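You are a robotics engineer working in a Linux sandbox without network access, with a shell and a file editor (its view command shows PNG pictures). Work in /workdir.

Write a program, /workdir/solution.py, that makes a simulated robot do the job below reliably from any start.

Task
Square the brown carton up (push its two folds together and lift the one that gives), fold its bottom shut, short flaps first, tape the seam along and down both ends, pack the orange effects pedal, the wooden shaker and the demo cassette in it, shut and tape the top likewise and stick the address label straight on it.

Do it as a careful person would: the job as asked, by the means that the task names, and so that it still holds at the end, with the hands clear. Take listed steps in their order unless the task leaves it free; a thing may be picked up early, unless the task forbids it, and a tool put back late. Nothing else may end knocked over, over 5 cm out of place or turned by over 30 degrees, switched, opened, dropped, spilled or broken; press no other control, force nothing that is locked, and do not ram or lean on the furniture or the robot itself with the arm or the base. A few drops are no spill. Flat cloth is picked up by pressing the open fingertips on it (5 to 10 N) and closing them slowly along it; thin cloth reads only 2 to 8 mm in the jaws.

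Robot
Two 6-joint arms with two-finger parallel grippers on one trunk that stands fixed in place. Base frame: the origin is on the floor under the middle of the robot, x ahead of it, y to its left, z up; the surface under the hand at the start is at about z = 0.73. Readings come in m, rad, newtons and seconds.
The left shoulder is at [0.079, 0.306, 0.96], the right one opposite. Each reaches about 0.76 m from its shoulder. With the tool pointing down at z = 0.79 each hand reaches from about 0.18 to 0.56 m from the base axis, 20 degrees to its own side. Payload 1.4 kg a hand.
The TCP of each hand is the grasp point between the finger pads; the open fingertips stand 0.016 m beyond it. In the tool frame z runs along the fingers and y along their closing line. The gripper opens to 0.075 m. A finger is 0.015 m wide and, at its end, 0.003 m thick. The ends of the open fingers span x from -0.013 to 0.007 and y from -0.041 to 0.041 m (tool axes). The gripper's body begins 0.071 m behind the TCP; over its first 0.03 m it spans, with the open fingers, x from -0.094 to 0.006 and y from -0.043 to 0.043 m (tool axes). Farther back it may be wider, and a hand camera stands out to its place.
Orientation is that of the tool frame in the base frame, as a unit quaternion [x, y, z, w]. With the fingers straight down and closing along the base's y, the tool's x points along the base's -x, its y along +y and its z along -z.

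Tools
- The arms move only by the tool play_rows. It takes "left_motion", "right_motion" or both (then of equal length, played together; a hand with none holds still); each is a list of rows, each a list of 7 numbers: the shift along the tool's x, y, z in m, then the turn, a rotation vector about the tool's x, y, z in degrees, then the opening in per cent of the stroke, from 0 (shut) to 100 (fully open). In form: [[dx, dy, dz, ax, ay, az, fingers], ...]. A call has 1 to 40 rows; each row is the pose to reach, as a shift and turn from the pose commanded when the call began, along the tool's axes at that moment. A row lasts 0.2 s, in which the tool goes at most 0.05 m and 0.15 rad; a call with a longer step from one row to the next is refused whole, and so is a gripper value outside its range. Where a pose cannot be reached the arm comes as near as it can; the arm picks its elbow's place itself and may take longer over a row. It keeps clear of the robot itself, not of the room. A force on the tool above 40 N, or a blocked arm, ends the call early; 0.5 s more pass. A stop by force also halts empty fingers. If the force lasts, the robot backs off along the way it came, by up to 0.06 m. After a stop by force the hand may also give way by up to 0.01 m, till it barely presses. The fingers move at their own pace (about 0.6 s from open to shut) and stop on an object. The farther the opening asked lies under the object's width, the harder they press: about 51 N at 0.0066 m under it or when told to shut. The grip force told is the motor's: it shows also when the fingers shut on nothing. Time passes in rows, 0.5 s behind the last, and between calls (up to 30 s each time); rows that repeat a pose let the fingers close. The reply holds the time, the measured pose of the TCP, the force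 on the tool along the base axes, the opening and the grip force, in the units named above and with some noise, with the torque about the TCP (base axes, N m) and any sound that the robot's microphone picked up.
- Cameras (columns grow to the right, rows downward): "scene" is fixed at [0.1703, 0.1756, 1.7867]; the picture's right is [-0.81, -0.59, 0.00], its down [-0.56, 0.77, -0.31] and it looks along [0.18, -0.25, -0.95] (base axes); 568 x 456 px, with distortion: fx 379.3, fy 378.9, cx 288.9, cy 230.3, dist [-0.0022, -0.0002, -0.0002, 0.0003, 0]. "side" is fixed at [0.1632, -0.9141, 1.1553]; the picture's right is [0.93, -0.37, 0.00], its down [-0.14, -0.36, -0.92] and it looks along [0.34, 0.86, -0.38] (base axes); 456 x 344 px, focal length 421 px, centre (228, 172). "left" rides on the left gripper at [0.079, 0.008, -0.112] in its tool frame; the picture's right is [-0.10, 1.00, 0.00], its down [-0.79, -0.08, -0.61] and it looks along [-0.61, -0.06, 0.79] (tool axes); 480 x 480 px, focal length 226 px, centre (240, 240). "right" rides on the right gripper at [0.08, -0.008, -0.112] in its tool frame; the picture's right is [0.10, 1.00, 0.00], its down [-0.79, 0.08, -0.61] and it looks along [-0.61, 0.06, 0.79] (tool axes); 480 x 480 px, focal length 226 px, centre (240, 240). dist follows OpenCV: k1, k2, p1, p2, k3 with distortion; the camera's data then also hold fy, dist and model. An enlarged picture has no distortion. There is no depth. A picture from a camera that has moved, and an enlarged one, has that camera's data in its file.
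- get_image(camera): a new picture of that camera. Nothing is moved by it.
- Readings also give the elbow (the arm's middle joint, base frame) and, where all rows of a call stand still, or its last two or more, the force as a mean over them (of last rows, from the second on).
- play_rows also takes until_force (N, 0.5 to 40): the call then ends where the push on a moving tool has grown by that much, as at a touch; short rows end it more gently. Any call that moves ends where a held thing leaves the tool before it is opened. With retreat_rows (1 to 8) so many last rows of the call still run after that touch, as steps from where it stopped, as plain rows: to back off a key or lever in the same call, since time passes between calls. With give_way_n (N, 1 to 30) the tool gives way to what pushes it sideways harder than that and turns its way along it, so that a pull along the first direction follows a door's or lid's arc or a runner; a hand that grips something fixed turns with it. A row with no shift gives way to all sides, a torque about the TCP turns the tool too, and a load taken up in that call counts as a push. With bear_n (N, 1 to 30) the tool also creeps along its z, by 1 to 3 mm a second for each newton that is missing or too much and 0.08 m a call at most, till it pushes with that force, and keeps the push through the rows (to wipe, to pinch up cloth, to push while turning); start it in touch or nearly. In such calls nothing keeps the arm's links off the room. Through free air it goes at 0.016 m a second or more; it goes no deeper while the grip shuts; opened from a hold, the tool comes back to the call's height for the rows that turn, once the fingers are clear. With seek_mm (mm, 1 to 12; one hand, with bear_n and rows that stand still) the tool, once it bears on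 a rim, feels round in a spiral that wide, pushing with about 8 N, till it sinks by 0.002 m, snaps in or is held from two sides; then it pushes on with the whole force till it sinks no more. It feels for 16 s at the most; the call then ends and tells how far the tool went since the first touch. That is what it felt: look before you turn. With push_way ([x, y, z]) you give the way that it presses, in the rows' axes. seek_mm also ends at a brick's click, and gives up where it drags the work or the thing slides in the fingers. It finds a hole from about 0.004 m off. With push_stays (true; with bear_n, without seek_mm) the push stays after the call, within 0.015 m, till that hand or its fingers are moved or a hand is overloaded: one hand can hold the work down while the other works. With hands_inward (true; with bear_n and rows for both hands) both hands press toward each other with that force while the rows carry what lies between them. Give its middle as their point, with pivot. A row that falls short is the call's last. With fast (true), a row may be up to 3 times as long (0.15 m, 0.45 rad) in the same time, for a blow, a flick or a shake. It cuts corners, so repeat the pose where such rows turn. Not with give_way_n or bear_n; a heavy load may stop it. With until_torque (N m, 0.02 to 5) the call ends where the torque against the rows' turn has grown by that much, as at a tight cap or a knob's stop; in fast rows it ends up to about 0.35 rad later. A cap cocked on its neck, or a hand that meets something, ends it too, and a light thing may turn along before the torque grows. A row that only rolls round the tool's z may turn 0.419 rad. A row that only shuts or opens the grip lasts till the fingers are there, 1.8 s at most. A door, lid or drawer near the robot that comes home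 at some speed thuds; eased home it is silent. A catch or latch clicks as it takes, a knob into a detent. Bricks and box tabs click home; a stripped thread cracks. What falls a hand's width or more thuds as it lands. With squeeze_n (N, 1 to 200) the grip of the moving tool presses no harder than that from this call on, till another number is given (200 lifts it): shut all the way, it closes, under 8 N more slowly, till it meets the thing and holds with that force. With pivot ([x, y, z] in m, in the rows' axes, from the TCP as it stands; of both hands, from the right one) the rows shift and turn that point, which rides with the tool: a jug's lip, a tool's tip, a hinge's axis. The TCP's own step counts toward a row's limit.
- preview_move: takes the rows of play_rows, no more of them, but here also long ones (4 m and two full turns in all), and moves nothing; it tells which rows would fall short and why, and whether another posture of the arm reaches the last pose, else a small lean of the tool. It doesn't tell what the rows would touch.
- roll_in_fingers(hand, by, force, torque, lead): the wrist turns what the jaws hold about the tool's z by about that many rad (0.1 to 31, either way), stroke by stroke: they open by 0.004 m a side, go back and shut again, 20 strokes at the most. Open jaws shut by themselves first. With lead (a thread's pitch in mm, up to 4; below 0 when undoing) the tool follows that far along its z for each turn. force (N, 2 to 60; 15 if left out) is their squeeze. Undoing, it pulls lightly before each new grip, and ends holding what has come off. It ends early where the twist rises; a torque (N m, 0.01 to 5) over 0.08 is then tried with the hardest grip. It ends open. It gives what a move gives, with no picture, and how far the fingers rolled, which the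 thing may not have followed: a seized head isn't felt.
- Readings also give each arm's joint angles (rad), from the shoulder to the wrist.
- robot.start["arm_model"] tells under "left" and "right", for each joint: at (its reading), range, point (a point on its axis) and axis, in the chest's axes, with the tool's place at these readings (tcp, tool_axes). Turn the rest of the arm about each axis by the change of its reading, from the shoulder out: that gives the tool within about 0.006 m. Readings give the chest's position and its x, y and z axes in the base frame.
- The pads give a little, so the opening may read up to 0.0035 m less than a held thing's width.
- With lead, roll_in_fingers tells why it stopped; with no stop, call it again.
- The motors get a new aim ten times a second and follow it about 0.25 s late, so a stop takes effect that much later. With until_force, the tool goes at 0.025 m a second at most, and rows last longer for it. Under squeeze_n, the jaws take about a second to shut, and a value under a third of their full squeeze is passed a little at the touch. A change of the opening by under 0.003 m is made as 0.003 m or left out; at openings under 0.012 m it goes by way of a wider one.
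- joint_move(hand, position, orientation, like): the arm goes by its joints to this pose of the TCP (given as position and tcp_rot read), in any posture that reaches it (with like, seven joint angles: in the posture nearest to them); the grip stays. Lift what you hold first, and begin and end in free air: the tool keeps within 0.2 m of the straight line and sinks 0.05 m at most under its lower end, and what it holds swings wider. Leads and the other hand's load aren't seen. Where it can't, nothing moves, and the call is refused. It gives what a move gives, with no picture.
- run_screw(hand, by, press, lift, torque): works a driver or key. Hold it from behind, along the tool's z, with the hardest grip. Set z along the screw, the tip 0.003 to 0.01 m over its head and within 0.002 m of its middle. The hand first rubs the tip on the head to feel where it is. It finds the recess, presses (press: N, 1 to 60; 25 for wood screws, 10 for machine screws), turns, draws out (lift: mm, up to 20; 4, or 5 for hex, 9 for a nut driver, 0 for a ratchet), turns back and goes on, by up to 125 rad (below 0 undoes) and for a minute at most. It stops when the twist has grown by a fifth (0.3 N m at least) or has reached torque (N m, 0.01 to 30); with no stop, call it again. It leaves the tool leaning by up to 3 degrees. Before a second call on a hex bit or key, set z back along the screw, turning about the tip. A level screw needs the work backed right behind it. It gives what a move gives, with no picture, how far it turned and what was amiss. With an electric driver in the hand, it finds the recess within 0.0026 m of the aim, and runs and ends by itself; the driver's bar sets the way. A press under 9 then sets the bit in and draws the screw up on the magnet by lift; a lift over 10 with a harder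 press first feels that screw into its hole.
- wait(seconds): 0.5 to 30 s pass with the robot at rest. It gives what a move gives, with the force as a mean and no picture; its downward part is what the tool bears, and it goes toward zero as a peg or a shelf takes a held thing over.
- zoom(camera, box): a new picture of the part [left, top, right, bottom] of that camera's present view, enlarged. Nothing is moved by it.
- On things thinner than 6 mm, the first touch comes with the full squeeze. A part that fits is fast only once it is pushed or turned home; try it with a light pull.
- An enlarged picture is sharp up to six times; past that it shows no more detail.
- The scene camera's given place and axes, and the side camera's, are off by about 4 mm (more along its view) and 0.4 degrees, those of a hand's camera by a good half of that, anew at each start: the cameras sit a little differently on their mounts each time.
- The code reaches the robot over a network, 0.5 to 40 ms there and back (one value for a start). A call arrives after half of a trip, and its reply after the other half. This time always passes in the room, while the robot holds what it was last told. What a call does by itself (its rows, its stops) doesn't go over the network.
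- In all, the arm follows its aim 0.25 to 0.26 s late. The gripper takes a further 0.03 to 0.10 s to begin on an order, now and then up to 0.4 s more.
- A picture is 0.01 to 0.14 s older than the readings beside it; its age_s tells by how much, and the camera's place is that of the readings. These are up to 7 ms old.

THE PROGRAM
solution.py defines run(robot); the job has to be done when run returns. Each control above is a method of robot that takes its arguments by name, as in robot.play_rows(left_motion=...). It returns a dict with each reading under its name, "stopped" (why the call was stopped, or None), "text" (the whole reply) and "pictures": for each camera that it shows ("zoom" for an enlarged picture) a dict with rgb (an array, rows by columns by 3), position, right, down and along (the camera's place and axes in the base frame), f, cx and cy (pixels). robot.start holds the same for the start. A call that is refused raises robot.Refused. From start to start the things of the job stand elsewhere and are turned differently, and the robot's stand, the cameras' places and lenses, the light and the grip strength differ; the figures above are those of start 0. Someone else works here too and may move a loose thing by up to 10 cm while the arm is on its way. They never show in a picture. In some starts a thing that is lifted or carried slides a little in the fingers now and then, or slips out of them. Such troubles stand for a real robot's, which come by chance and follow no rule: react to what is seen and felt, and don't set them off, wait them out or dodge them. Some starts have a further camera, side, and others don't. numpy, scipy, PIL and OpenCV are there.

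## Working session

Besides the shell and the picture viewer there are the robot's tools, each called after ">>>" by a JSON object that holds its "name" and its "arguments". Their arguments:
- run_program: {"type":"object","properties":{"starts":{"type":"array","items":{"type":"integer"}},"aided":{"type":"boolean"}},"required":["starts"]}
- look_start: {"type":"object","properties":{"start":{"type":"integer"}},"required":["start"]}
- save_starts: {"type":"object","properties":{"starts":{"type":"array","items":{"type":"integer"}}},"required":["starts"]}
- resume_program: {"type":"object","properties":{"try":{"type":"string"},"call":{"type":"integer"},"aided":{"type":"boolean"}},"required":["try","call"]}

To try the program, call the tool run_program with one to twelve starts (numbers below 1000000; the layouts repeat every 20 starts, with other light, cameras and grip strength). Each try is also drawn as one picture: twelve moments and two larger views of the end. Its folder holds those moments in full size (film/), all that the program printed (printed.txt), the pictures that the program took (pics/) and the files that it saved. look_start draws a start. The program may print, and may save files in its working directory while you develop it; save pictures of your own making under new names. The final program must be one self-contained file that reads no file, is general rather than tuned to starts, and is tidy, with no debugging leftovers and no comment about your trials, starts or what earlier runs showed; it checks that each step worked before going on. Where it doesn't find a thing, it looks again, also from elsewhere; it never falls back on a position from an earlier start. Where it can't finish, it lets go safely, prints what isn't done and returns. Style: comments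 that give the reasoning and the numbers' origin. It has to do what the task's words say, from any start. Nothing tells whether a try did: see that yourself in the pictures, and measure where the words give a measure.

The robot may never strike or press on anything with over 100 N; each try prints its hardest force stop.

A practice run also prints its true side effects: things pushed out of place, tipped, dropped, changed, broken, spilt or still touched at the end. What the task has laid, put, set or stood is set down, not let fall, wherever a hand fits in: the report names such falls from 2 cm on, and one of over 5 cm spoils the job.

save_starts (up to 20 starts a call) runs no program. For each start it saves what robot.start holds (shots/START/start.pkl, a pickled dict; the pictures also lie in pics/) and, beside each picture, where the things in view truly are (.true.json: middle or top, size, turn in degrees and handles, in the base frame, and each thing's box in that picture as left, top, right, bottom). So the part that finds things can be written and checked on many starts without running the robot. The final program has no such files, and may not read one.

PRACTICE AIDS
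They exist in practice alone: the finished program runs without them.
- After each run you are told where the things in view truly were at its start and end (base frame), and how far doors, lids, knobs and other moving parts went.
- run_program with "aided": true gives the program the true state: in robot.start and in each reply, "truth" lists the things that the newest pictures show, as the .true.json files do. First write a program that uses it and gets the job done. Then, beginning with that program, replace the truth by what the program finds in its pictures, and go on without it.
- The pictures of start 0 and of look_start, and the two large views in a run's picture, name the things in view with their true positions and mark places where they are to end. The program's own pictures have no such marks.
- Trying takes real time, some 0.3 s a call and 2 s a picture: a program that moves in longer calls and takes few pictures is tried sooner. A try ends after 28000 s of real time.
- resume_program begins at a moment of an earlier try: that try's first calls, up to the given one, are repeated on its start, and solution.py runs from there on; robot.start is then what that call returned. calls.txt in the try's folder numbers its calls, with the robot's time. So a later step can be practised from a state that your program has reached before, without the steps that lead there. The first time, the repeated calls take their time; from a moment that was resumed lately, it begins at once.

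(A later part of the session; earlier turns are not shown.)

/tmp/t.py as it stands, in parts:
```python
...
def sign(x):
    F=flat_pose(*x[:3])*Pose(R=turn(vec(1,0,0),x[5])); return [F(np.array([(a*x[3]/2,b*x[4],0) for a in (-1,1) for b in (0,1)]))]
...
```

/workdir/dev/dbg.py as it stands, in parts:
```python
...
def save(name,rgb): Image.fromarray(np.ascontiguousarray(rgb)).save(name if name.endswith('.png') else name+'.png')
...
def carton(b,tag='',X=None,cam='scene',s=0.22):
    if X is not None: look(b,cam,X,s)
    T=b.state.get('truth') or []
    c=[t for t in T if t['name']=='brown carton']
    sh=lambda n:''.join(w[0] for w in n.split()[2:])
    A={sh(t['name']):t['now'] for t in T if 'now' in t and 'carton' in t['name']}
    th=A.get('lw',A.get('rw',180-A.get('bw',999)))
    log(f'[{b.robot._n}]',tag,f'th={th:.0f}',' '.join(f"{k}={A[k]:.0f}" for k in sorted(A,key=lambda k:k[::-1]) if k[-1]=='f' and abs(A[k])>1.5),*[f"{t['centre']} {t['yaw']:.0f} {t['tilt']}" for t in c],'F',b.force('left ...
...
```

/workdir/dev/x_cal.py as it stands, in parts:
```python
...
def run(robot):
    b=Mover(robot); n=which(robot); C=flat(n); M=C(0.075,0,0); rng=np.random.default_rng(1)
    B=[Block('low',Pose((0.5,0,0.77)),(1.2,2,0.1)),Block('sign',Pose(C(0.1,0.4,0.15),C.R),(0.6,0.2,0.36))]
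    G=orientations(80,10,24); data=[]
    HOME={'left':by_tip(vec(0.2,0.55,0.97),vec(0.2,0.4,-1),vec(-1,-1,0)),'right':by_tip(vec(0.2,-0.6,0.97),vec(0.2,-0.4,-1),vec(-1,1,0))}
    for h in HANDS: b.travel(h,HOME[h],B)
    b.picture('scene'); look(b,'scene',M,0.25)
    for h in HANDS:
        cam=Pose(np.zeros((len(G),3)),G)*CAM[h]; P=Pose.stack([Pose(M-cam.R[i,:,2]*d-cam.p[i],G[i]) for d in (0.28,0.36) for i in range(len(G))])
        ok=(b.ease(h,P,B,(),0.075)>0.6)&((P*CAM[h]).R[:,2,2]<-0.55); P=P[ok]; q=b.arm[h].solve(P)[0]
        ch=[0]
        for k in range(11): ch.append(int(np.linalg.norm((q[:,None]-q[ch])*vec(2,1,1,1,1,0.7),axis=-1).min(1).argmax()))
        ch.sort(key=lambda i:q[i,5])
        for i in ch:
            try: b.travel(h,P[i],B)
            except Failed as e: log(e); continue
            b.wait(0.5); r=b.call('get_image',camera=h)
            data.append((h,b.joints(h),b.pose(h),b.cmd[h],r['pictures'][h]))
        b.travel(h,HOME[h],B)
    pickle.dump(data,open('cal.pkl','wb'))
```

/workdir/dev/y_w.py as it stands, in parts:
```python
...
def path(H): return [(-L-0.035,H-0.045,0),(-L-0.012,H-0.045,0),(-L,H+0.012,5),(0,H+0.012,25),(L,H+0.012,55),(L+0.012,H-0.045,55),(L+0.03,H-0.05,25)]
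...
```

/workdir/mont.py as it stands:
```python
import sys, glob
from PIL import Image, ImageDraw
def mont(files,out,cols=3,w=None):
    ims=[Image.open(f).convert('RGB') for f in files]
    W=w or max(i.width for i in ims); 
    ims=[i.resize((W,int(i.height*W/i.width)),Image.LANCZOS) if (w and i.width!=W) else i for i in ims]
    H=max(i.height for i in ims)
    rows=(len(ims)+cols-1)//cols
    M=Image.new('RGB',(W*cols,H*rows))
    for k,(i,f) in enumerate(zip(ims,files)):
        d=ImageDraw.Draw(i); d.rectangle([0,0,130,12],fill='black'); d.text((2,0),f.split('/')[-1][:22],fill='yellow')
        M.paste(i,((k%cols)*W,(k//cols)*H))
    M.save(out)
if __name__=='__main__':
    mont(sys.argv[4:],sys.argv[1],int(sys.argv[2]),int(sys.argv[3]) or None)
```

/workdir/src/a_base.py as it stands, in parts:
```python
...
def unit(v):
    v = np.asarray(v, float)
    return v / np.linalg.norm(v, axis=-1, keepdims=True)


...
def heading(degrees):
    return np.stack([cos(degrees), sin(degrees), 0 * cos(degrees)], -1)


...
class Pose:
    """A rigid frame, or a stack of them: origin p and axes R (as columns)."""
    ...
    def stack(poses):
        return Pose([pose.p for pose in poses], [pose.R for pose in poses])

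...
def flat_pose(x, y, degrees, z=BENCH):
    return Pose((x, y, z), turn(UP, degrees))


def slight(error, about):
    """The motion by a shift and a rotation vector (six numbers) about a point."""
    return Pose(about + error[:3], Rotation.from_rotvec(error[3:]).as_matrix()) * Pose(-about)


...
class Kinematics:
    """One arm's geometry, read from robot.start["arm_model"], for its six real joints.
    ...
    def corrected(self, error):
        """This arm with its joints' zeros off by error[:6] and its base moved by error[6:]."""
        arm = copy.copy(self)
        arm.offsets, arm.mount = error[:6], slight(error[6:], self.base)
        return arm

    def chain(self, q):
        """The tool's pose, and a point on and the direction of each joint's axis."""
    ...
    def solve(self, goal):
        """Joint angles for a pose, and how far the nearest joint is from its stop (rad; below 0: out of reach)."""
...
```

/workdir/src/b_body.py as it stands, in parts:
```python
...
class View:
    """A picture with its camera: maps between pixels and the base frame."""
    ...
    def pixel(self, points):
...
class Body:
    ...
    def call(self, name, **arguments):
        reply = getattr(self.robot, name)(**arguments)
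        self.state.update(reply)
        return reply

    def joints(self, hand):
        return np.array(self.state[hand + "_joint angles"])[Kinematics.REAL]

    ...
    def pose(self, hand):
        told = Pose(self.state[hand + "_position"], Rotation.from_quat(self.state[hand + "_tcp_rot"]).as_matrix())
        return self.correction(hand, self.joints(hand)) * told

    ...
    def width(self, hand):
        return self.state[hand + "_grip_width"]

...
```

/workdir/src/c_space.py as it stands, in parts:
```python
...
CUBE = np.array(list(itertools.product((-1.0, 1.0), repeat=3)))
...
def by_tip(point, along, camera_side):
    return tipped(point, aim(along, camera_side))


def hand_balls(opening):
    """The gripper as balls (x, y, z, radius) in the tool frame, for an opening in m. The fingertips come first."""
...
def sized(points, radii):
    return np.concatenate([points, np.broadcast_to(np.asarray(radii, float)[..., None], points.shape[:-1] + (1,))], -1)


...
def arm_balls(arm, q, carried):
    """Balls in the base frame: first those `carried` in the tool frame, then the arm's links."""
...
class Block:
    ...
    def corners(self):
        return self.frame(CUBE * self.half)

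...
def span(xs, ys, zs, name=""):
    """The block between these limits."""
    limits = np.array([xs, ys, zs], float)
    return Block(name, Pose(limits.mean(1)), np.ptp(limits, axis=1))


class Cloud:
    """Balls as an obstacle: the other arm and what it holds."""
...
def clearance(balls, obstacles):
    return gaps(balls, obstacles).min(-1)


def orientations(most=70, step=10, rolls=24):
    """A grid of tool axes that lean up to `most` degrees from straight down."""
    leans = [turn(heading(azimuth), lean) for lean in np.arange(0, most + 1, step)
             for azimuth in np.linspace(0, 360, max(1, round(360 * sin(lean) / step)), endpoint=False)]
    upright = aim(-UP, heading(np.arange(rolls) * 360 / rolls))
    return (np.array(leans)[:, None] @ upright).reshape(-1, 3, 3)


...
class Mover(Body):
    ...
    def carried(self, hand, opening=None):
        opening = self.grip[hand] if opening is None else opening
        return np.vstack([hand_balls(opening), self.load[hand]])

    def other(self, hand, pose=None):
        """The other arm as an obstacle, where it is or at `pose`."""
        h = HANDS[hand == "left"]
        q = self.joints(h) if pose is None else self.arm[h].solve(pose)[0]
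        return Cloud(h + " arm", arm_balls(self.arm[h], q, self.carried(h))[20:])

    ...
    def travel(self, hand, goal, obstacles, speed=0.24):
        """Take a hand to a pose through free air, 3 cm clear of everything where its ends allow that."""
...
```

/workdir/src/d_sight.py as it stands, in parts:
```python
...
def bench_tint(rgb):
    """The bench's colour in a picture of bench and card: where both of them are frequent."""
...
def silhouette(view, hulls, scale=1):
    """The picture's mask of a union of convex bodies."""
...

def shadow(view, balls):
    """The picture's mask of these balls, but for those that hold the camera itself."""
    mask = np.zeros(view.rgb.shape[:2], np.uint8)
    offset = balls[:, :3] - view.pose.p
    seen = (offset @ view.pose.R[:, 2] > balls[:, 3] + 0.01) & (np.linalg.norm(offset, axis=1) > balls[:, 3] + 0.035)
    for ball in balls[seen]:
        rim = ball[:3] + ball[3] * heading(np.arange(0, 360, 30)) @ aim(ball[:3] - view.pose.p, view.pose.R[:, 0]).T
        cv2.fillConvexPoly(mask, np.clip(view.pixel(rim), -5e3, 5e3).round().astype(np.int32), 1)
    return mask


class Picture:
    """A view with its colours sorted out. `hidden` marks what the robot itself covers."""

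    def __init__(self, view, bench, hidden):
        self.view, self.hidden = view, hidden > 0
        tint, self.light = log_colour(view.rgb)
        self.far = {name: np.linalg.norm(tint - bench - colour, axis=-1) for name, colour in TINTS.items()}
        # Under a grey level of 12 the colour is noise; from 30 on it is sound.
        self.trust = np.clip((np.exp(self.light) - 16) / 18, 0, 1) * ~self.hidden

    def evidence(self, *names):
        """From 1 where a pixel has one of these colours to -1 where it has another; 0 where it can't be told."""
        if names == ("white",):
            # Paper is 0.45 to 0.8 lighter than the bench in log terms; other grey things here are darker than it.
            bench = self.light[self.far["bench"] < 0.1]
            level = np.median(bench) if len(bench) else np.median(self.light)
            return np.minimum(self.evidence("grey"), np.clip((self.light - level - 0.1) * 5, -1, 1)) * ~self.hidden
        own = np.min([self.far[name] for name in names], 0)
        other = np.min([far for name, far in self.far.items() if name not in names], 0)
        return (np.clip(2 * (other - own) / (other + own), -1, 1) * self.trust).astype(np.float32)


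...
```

View /workdir/start0/pics/000_scene.png

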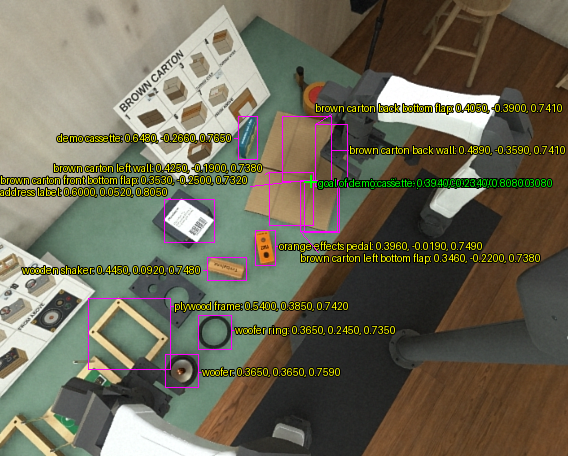

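View /workdir/v/maps.png

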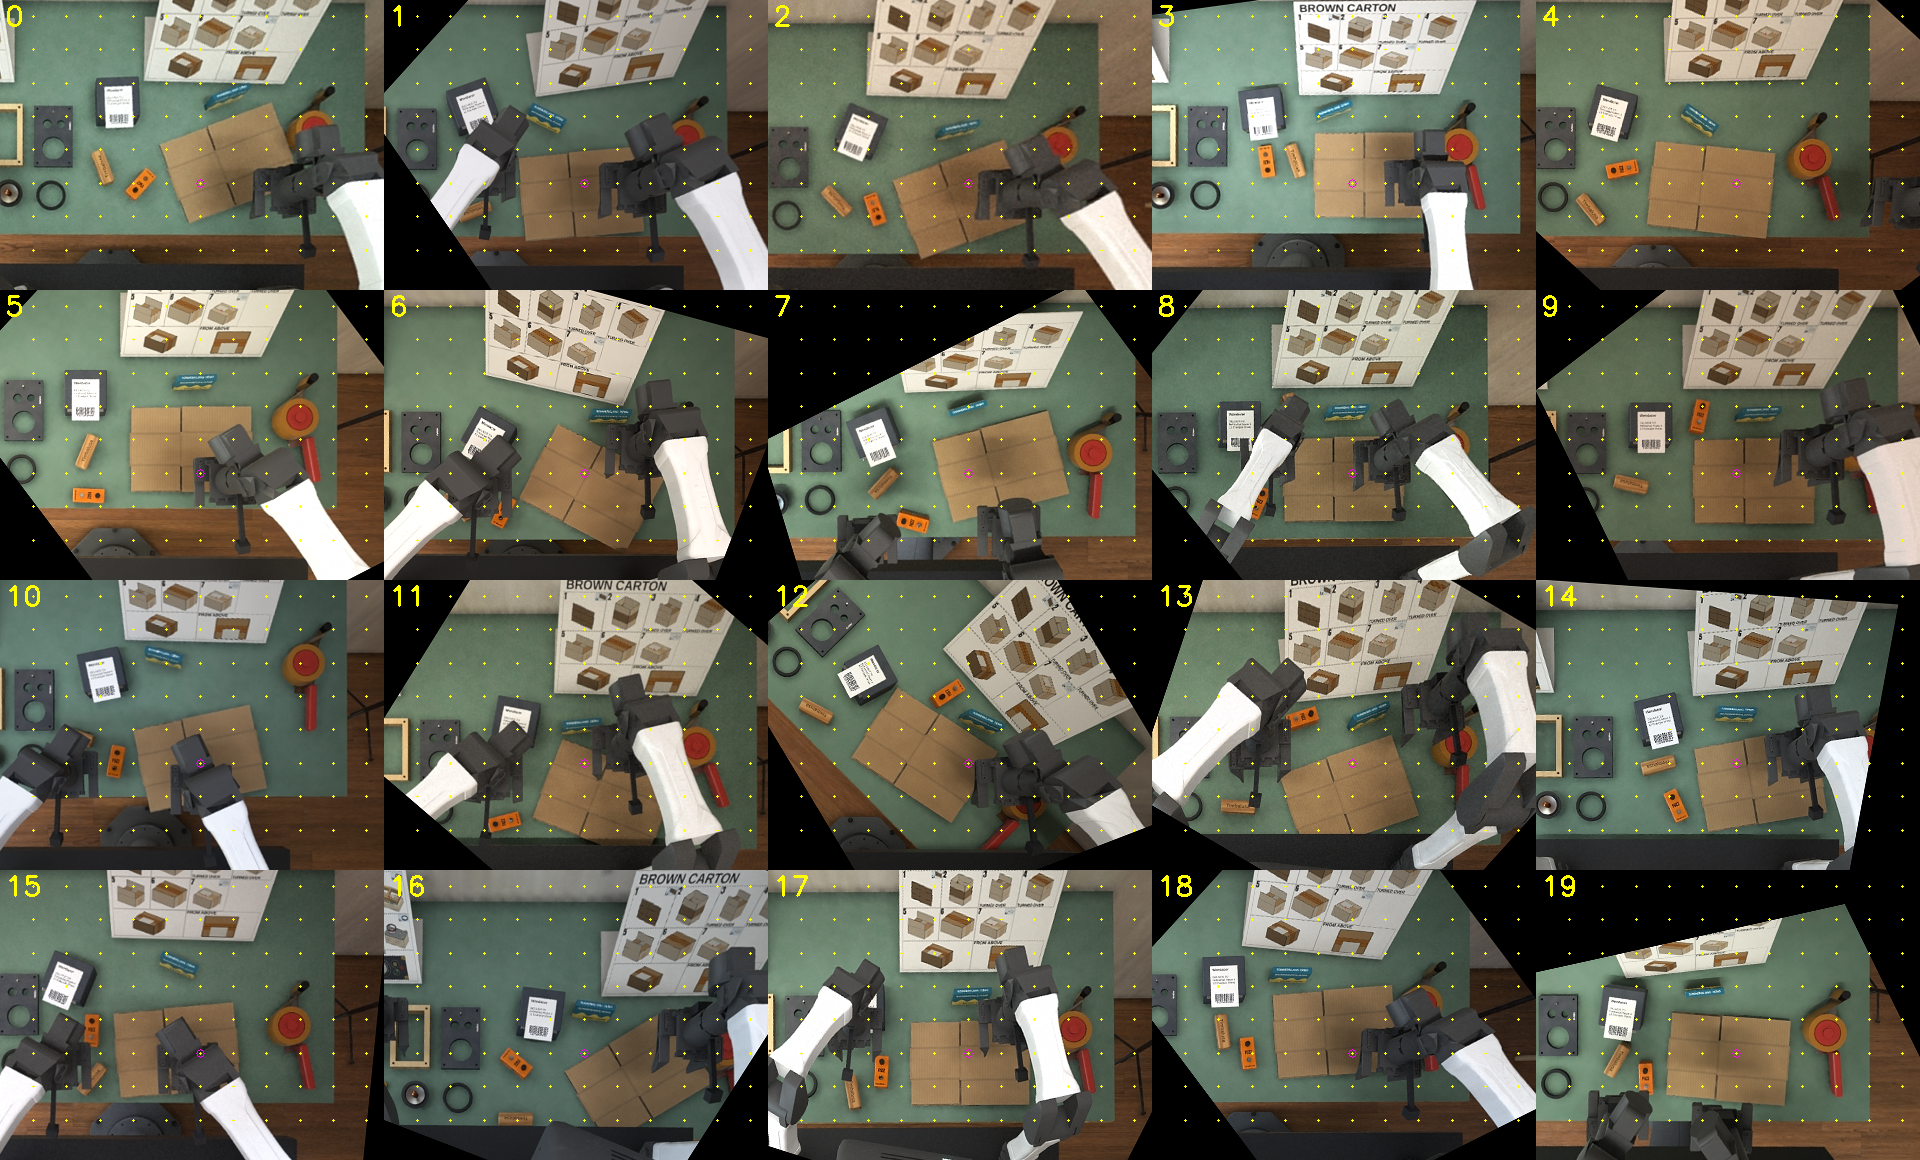

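```bash
cd /workdir; for r in 037 039 041 043 045 050 052 053 055; do echo $r $(ls runs/${r}_*/pics/ | grep png | grep -v '^000' | tr '\n' ' '); done; cat runs/045_start9/pics/$(ls runs/045_start9/pics | grep zoom | grep json | head -1) | head -c 700; ls runs/045_start9/pics | head -20
```

```text
037 062_zoom.png 063_zoom.png 065_zoom.png 066_zoom.png 068_zoom.png 071_zoom.png 073_zoom.png 075_zoom.png 077_zoom.png 080_zoom.png 082_zoom.png 084_zoom.png 086_zoom.png
039 090_zoom.png 097_zoom.png 100_zoom.png 102_zoom.png 104_zoom.png 106_zoom.png 109_zoom.png 115_zoom.png 118_zoom.png 124_zoom.png 126_zoom.png 128_zoom.png
041 090_zoom.png 095_zoom.png 097_zoom.png 099_zoom.png 103_zoom.png 106_zoom.png 110_zoom.png 112_zoom.png 115_zoom.png 122_zoom.png 125_zoom.png 129_zoom.png 132_zoom.png 134_zoom.png 137_zoom.png 141_zoom.png 144_zoom.png 146_zoom.png 150_zoom.png 156_zoom.png
043 160_zoom.png 168_zoom.png 170_zoom.png 172_zoom.png 174_zoom.png 176_zoom.png 178_zoom.png 181_zoom.png 183_zoom.png 185_zoom.png 187_zoom.png
045 194_zoom.png 203_zoom.png 207_zoom.png 215_zoom.png 216_zoom.png 217_right.png
050 232_zoom.png 240_zoom.png 242_zoom.png 244_zoom.png 246_zoom.png 250_zoom.png 254_zoom.png 258_zoom.png 260_zoom.png 262_zoom.png 264_zoom.png 266_zoom.png 268_zoom.png 270_zoom.png
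052 276_zoom.png 279_zoom.png 280_zoom.png 282_zoom.png 283_zoom.png 284_zoom.png
053 293_zoom.png 297_zoom.png 305_zoom.png 307_zoom.png 309_zoom.png 311_zoom.png 313_zoom.png 315_zoom.png 317_zoom.png 320_zoom.png 322_zoom.png 324_zoom.png
055 306_zoom.png 308_zoom.png 310_zoom.png 312_zoom.png 315_zoom.png 317_zoom.png 319_zoom.png 321_zoom.png 323_zoom.png 325_zoom.png
{"position": [0.168, 0.1991, 1.8215], "right": [-0.899, -0.4379, 0.0], "down": [-0.4017, 0.8246, -0.3982], "along": [0.1744, -0.358, -0.9173], "f": 1149.7, "cx": 302.6, "cy": 257.9, "age_s": 0.05}194_zoom.json
194_zoom.png
203_zoom.json
203_zoom.png
207_zoom.json
207_zoom.png
215_zoom.json
215_zoom.png
216_zoom.json
216_zoom.png
217_right.json
217_right.png
```

```bash
cd /workdir; python3 mont.py v/a.png 4 420 runs/037_*/pics/071_zoom.png runs/037_*/pics/086_zoom.png runs/041_*/pics/122_zoom.png runs/041_*/pics/156_zoom.png runs/043_*/pics/187_zoom.png runs/053_*/pics/297_zoom.png runs/055_*/pics/306_zoom.png runs/055_*/pics/325_zoom.png; python3 -c "
from PIL import Image; import glob
print(Image.open(glob.glob('runs/041_*/pics/156_zoom.png')[0]).size)"
```

```text
(456, 344)
```

View /workdir/v/a.png

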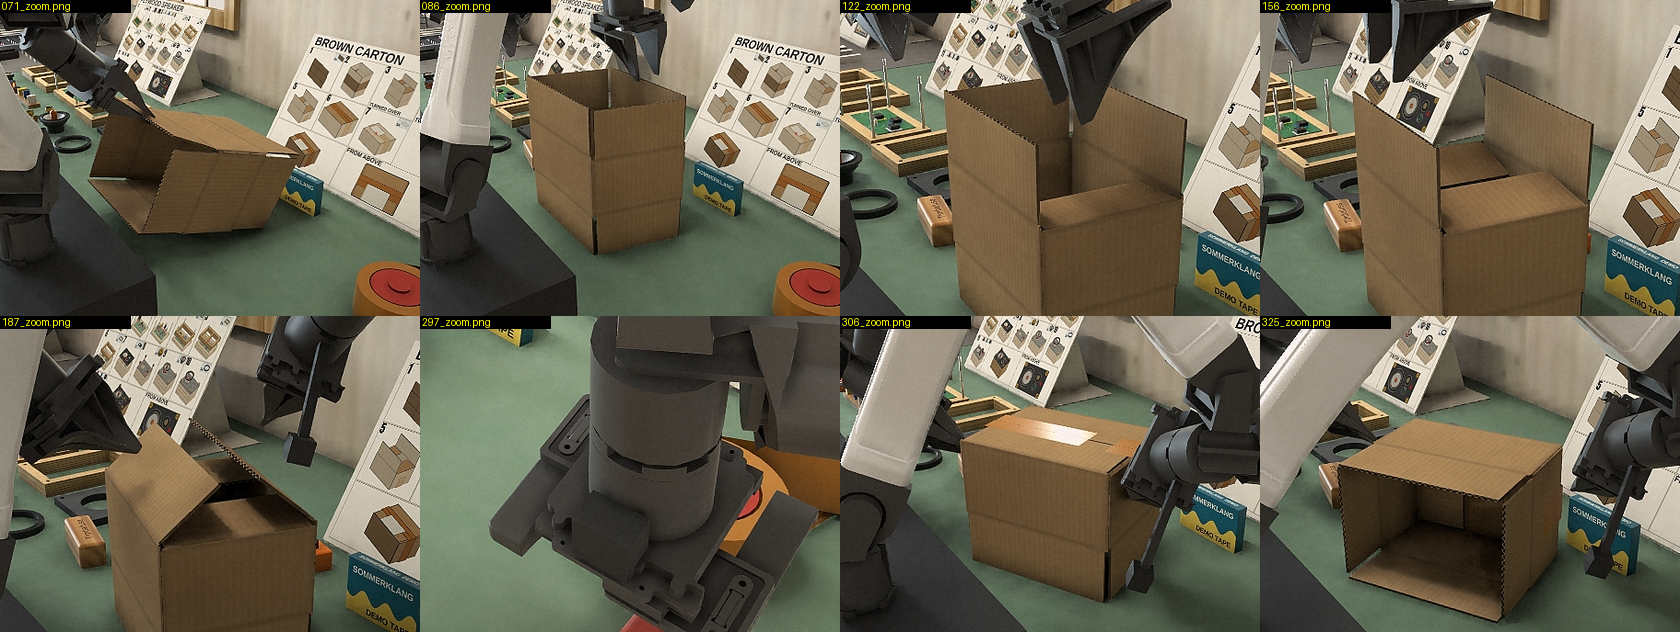

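```bash
cd /workdir; python3 - <<'E'
import re
s=open('src/d_sight.py').read()
a=s.index('def shadow('); b=s.index('class Picture')
s=s[:a]+'''def robot_hulls(arm, q, opening):
    """An arm as convex bodies with 4 mm to spare: two fingers, the gripper's parts, the links."""
    own = hand_balls(opening)
    balls, finger = arm_balls(arm, q, own), np.arange(48)
    parts = [finger[own[finger, 1] < 0], finger[own[finger, 1] > 0], np.r_[48:60], np.r_[60:63], np.r_[63:68],
             np.r_[68:75], np.r_[68, 75, 76], np.r_[62, 74, 77, 78]]
    rays = unit(np.vstack([CUBE, np.eye(3), -np.eye(3)]))
    return [(balls[part, None, :3] + (1.1 * balls[part, None, 3:] + 0.004) * rays).reshape(-1, 3) for part in parts]


'''+s[b:]
open('src/d_sight.py','w').write(s)
E
cat > src/e_carton.py <<'E'
from d_sight import *

# The carton, measured on pictures of it: half the distance between its walls' mid-planes, the card's thickness.
LONG, SHORT, CARD = 0.1067, 0.0767, 0.0033
# Half the height of the walls: to the hinges of the long flaps, and to those of the short ones. The flaps' length.
RIM, LOW_RIM, FLAP = 0.051, 0.047, 0.0755

# The flat carton in the frame of its lowest wall (x from fold to fold, y toward its top flaps): four walls with flaps.
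FLAT = [span(xs, (-half, half), zs).corners()
        for (x0, x1), rim, inset, zs in (((-0.105, 0.105), RIM, 0.002, (0, 0.0033)),
                                         ((0.105, 0.255), LOW_RIM, 0.004, (0.001, 0.0065)),
                                         ((-0.105, 0.045), LOW_RIM, 0.004, (0.0045, 0.009)),
                                         ((0.045, 0.255), RIM, 0.002, (0.009, 0.0123)))
        for xs, half in (((x0, x1), rim), ((x0 + inset, x1 - inset), rim + FLAP))]
E
cat > src/f_look.py <<'E'
from e_carton import *

EDGES = [(i, j) for i in range(8) for j in range(i) if np.abs(CUBE[i] - CUBE[j]).sum() == 2]


def sample(image, pixels):
    return ndimage.map_coordinates(image, pixels.T[::-1], order=1, mode="nearest")


def outline(view, boxes):
    """Points, 6 mm apart, on those edges of the boxes that make up their outline in this view."""
    points = np.vstack([np.linspace(box[i], box[j], int(np.linalg.norm(box[i] - box[j]) / 0.006) + 2)[1:-1]
                        for box in boxes for i, j in EDGES])
    pixels = view.pixel(points)
    seen = ((pixels > 3) & (pixels < view.size - 4)).all(1)
    inside = cv2.erode(silhouette(view, boxes, 2), np.ones((3, 3), np.uint8))
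    column, row = (2 * pixels[seen] + 0.5).round().astype(int).T
    return points[seen][inside[row, column] == 0]


def border_map(picture):
    """Each pixel's signed distance from the border between card and bench, and where that means something."""
    card, bench = (ndimage.binary_opening(picture.evidence(name) > 0) for name in ("card", "bench"))
    distance = ndimage.distance_transform_edt(~card) - ndimage.distance_transform_edt(~bench)
    known = ndimage.binary_erosion(ndimage.binary_closing(card | bench, iterations=2), iterations=3)
    return cv2.GaussianBlur(distance, (0, 0), 0.8), known.astype(float)


class Looker(Mover):
    """A body with eyes: takes pictures, gets out of their way and calibrates itself."""

    def __init__(self, robot):
        super().__init__(robot)
        self.lens = {camera: robot.start["pictures"][camera] for camera in self.mounts}
        self.tints = {}

    def expected(self, camera):
        """The view that a camera has just now (with an old picture in it)."""
        view = View(self.lens[camera], self.mounts[camera])
        if camera in HANDS:
            view.pose = self.pose(camera) * self.mounts[camera] * CAMERA[camera]
        return view

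    def shoot(self, camera, points=None):
        """A camera's picture as it comes; with `points`, of the part that holds them, enlarged."""
        if points is None:
            return self.call("get_image", camera=camera)["pictures"][camera]
        view = self.expected(camera)
        pixels = np.clip(view.pixel(points), 20, view.size - 20)
        box = np.r_[pixels.min(0) - 20, pixels.max(0) + 20]
        return self.call("zoom", camera=camera, box=box.tolist())["pictures"]["zoom"]

    def develop(self, camera, data):
        """A picture that was taken with the arms where they are now, ready for use."""
        view = self.view(camera, data)
        hulls = [block.corners() for block in self.trunk[:1]]
        for h in HANDS:
            parts = robot_hulls(self.arm[h], self.joints(h), self.width(h))
            hulls += parts[:3] if h == camera else parts
        ahead = [hull[(hull - view.pose.p) @ view.pose.R[:, 2] > 0.01] for hull in hulls]
        if camera not in self.tints:
            self.tints[camera] = bench_tint(view.rgb)
        return Picture(view, self.tints[camera], silhouette(view, [hull for hull in ahead if len(hull)]))

    def look(self, camera="scene", points=None):
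        return self.develop(camera, self.shoot(camera, points))

    def sight_lines(self, points):
        """The scene camera's lines of sight to these points, as an obstacle."""
        eye = self.expected("scene").pose.p
        along = np.arange(0, 0.62, 0.03)[:, None, None]
        return Cloud("view", sized((points + along * unit(eye - points)).reshape(-1, 3), 0.01))

    def park(self, hand, obstacles, points=None):
        """Draw a hand back beside its shoulder, where it hides the least of `points` from the scene camera."""
        arm, side = self.arm[hand], 1 if hand == "left" else -1
        poses = Pose.stack([by_tip(arm.base + r * heading(side * azimuth) + rise * UP,
                                   sin(lean) * heading(side * azimuth) - cos(lean) * UP, -heading(side * (azimuth + roll)))
                            for r, lean in ((0.17, 20), (0.22, 25), (0.27, 45), (0.33, 60)) for rise in (0.02, 0.07)
                            for azimuth in (0, 20, 40, 60, 80) for roll in (-45, 0, 45)])
        q = arm.solve(poses)[0]
        score = np.minimum(self.ease(hand, poses, list(obstacles) + [self.other(hand)]), 0.8)
        score -= 0.03 * np.linalg.norm(q - self.joints(hand), axis=1)
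        if points is not None:
            score += 10 * np.minimum(clearance(arm_balls(arm, q, self.carried(hand)), [self.sight_lines(points)]), 0.02)
        self.travel(hand, poses[int(score.argmax())], obstacles)

    def clear_view(self, points, obstacles, hands=HANDS):
        """Park the hands that stand between the scene camera and these points."""
        for h in hands:
            if clearance(arm_balls(self.arm[h], self.joints(h), self.carried(h)), [self.sight_lines(points)]) < 0.01:
                self.park(h, obstacles, points)

    def viewpoints(self, hand, point, obstacles, count):
        """Poses that show a point to the hand's camera, with the joints' angles as unlike as can be."""
        grid = orientations(80)
        camera = Pose(np.zeros((len(grid), 3)), grid) * CAMERA[hand]
        # The fingers cover the lower part of the picture, so the point goes a little above its middle.
        line = unit(camera.R[..., 2] - 0.3 * camera.R[..., 1])
        poses = Pose(np.vstack([point - far * line - camera.p for far in (0.25, 0.33)]), np.vstack([grid, grid]))
        poses = poses[np.tile(camera.R[:, 2, 2], 2) < -0.5]
        ease = self.ease(hand, poses, list(obstacles) + [self.other(hand)], (), 0.0)
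        poses = poses[ease >= min(0.6, np.sort(ease)[-count])]
        q = self.arm[hand].solve(poses)[0]
        chosen = [0]
        for _ in range(count):
            unlike = np.linalg.norm((q[:, None] - q[chosen]) * vec(2, 1, 1, 1, 1, 0.7), axis=-1).min(1)
            chosen.append(int(unlike.argmax()))
        return [poses[i] for i in sorted(chosen[1:], key=lambda i: q[i, 5])]

    def calibrate(self, place, shots):
        """Find the errors of both arms and the three cameras from (camera, joints, picture) of the flat carton.

        The flat carton is a target of known size that lies on the bench, roughly at `place` (x, y, degrees).
        Returns its exact place and the share of its outline that then fits within 1.5 pixels.
        """
        # Likely errors: six joint zeros and the base's shift and turn for each arm, each camera's mount, the carton.
        arm_mean = np.r_[vec(0, 0.6, 0, 0, 0, 0) * DEG, 0, 0, 0, 0, -0.9 * DEG, 0]
        arm_spread = np.r_[vec(0.5, 0.4, 0.4, 2.2, 2, 3) * DEG, [0.012] * 3, [0.3 * DEG] * 3]
        mean = np.r_[arm_mean, arm_mean, np.zeros(18), place]
        spread = np.r_[arm_spread, arm_spread, np.tile([0.0025] * 3 + [0.25 * DEG] * 3, 2),
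                       0.004, 0.004, 0.008, [0.4 * DEG] * 3, 0.03, 0.03, 3]
        first = {h: np.array(self.robot.start[h + "_joint angles"])[Kinematics.REAL] for h in HANDS}
        angles = {h: np.array([first[h]] + [q for camera, q, _ in shots if camera == h]) for h in HANDS}
        told = {h: self.read[h].chain(angles[h])[0] for h in HANDS}
        maps = [border_map(picture) for _, _, picture in shots]

        def apply(x):
            """Take these errors as true; returns the carton's frame and the tools' errors at the start."""
            p = mean + spread * x
            self.mounts["scene"] = slight(p[36:42], np.array(self.lens["scene"]["position"]))
            corrections, off = {"scene": itertools.repeat(self.mounts["scene"])}, []
            for k, h in enumerate(HANDS):
                self.arm[h] = self.read[h].corrected(p[12 * k:12 * k + 12])
                self.mounts[h] = slight(p[24 + 6 * k:30 + 6 * k], CAMERA[h].p)
                true = self.arm[h].chain(angles[h])[0]
                moved = true * self.mounts[h] * told[h].inv()
                corrections[h] = iter([moved[i] for i in range(1, len(moved.p))])
                off.append(true.p[0] - told[h].p[0])
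            for camera, _, picture in shots:
                picture.view.pose = next(corrections[camera]) * picture.view.given
            return flat_pose(*p[42:]), np.concatenate(off)

        def misses(x):
            frame, off = apply(x)
            gaps = [sample(distance, picture.view.pixel(frame(points)))
                    for (_, _, picture), (distance, _), points in zip(shots, maps, outlines)]
            return np.concatenate(gaps), off

        def residuals(x):
            gaps, off = misses(x)
            # Far misses count little. Neighbouring points err alike, so about ten of them make one measurement.
            # The robot's readings are true within 2 mm in the pose that it starts in.
            return np.r_[np.sign(gaps) * np.sqrt(np.log1p((gaps / scale) ** 2) / 3), x, off / 0.002]

        x = np.zeros(len(mean))
        for scale in (16, 8, 4, 2, 1, 1):
            frame = apply(x)[0]
            outlines = []
            for (_, _, picture), (_, known) in zip(shots, maps):
                points = outline(picture.view, [frame(box) for box in FLAT])
                outlines.append(frame.inv()(points[sample(known, picture.view.pixel(points)) > 0.9]))
            x = optimize.least_squares(residuals, x, diff_step=None, max_nfev=8, ftol=1e-3).x
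        return (mean + spread * x)[42:], float(np.mean(np.abs(misses(x)[0]) < 1.5))
E
mkdir -p t; cat > t/off.py <<'E'
import sys, pickle, json, glob, time, os
sys.path.insert(0,'/workdir/src'); sys.dont_write_bytecode=True
from f_look import *
from PIL import Image
np.set_printoptions(precision=4,suppress=True,linewidth=200)
class Fake:
    def __init__(s,n): s.start=n if isinstance(n,dict) else pickle.load(open(f'/workdir/shots/{n}/start.pkl','rb'))
def things(n):
    T={}
    for f in glob.glob(f'/workdir/shots/{n%20}/pics/*.true.json'):
        for t in json.load(open(f))['things']: T[t['name']]=t
    return T
def setq(b,qs,w=0.075):
    for h in HANDS:
        q=np.zeros(7); q[Kinematics.REAL]=qs[h]; b.state[h+'_joint angles']=q; P=b.read[h].chain(qs[h])[0]
        b.state[h+'_position']=P.p; b.state[h+'_tcp_rot']=Rotation.from_matrix(P.R).as_quat(); b.state[h+'_grip_width']=w
def drawn(view,hulls,im=None,col=(255,0,255)):
    im=view.rgb.copy() if im is None else im
    for h in hulls: cv2.polylines(im,[cv2.convexHull((view.pixel(h)*16).round().astype(np.int32))],True,col,1,cv2.LINE_AA,4)
    return im
def sheet(ims,cols,w,name='a'):
    ims=[cv2.resize(i,(w,int(w*i.shape[0]/i.shape[1])),interpolation=cv2.INTER_AREA) for i in ims]
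    rows=[]
    for k in range(0,len(ims),cols):
        r=ims[k:k+cols]; H=max(i.shape[0] for i in r)
        rows.append(np.hstack([np.pad(i,((0,H-i.shape[0]),(0,0),(0,0))) for i in r]+[np.zeros((H,w,3),np.uint8)]*(cols-len(r))))
    Image.fromarray(np.vstack(rows)).save(f'/workdir/v/{name}.png')
E
sed -n 1,14p dev/x_cal.py; sed -n 1,30p dev/y_cal3.py
```

```text
from stage import *
CAM={h:Pose([0.0795,0.008*s,-0.112],Rotation.from_matrix(np.column_stack([[-0.1*s,1,0],[-0.79,-0.08*s,-0.61],[-0.61,-0.06*s,0.79]])).as_matrix()) for h,s in (('left',1),('right',-1))}
def flat(n):
    T=things(n); 
    if 'brown carton' in T: t=T['brown carton']; return Pose([*t['centre'][:2],0.73],turn(UP,t['yaw']))
    t=T['brown carton inside']; R=turn(UP,t['yaw']); p=np.array(t['top'])+0.045*R[:,1]; p[2]=0.73; return Pose(p,R)
def run(robot):
    b=Mover(robot); n=which(robot); C=flat(n); M=C(0.075,0,0); rng=np.random.default_rng(1)
    B=[Block('low',Pose((0.5,0,0.77)),(1.2,2,0.1)),Block('sign',Pose(C(0.1,0.4,0.15),C.R),(0.6,0.2,0.36))]
    G=orientations(80,10,24); data=[]
    HOME={'left':by_tip(vec(0.2,0.55,0.97),vec(0.2,0.4,-1),vec(-1,-1,0)),'right':by_tip(vec(0.2,-0.6,0.97),vec(0.2,-0.4,-1),vec(-1,1,0))}
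    for h in HANDS: b.travel(h,HOME[h],B)
    b.picture('scene'); look(b,'scene',M,0.25)
    for h in HANDS:
from y_cal2 import *
sets=[]
for n in (0,9):
    b=Body(Fake(n)); data=pickle.load(open(f'/workdir/runs/058_start{n}/cal.pkl','rb'))
    for h in HANDS:
        S=[]
        for hh,q,T,cmd,t,w in data:
            if hh!=h or not t or w<0.02: continue
            _,pts,ax=b.arm[h].chain(q)
            S.append(dict(q=q,T=T,c=np.array(t[0]['centre']),yaw=t[0]['yaw'],tilt=t[0]['tilt'],tau=gravity(b.arm[h],q),pts=pts,ax=ax,lag=q-b.arm[h].solve(cmd)[0],arm=b.arm[h]))
        print(n,h,len(S)); 
        if len(S)>20: sets.append(S)
if __name__=='__main__':
  for S in sets:
    loc=np.array([d['T'].inv()(d['c']) for d in S]); print('raw',np.round(loc.mean(0)*1000,1),np.round(loc.std(0)*1000,1))
    for name in ('off','off+base','flex','lash','flex+lash','sin','lag'):
        def A(d):
            J=np.cross(d['ax'],d['c']-d['pts']).T; cols=[d['T'].R,J]
            if 'base' in name: cols+=[np.eye(3),np.cross(np.eye(3),d['c']-d['pts'][0]).T]
            if 'flex' in name: cols+=[J*d['tau']]
            if 'lash' in name: cols+=[J*np.tanh(d['tau']/0.02)]
            if 'sin' in name: cols+=[J*np.sin(d['q']),J*np.cos(d['q'])]
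            if 'lag' in name: cols+=[J*np.sign(d['lag'])]
            return np.hstack(cols)
        M=np.vstack([A(d) for d in S]); y=np.concatenate([d['c']-d['T'].p for d in S]); k=M.shape[1]
        p=np.linalg.lstsq(np.vstack([M,np.eye(k)*0.002]),np.r_[y,np.zeros(k)],rcond=None)[0]; r=(M@p-y).reshape(-1,3)
        print('  ',name,np.round(r.std(0)*1000,1),np.round(p[:3]*1000,1),np.round(p[3:9]/DEG,1),np.round(p[9:]/DEG,1))
        if name=='flex+lash': print('      ',np.round(np.linalg.norm(r,axis=1)*1000).astype(int))
```

```bash
cd /workdir; cat > t/s1.py <<'E'
from off import *
for n in (0,3):
    v=View(Fake(n).start['pictures']['scene']); im=cv2.resize(v.rgb,None,fx=3,fy=3,interpolation=cv2.INTER_CUBIC)
    if n==0: Image.fromarray(im[0:600,280:900]).save('/workdir/v/a.png')
v=View(Fake(0).start['pictures']['scene'])
px=np.array([[112,107],[223,6],[271,93],[166,175]],float)
def c(p):
    F=flat_pose(*p[:3]); w,h,l=p[3:]
    return F(np.array([[h*sin(l),w/2,h*cos(l)],[h*sin(l),-w/2,h*cos(l)],[0,-w/2,0],[0,w/2,0]]))
r=optimize.least_squares(lambda p:(v.pixel(c(p))-px).ravel(),[.7,-.2,0,.4,.3,20]); print(r.x,r.fun)
print([k for k in things(0)])
E
cd t; python3 s1.py
```

```text
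[ 0.7423 -0.2441 -6.3619  0.4327  0.266  32.5687] [-4.2088 -2.2786  3.5786  3.6055 -3.7353 -3.2177  4.5757  1.7849]
['orange effects pedal', 'brown carton inside', 'wooden shaker', 'demo cassette', 'address label', 'woofer', 'brass thumb nut', 'brown carton left bottom flap', 'brown carton front bottom flap', 'brown carton back bottom flap', 'woofer ring', 'brown carton left wall', 'brown carton right bottom flap', 'brown carton back wall', 'plywood frame']
```

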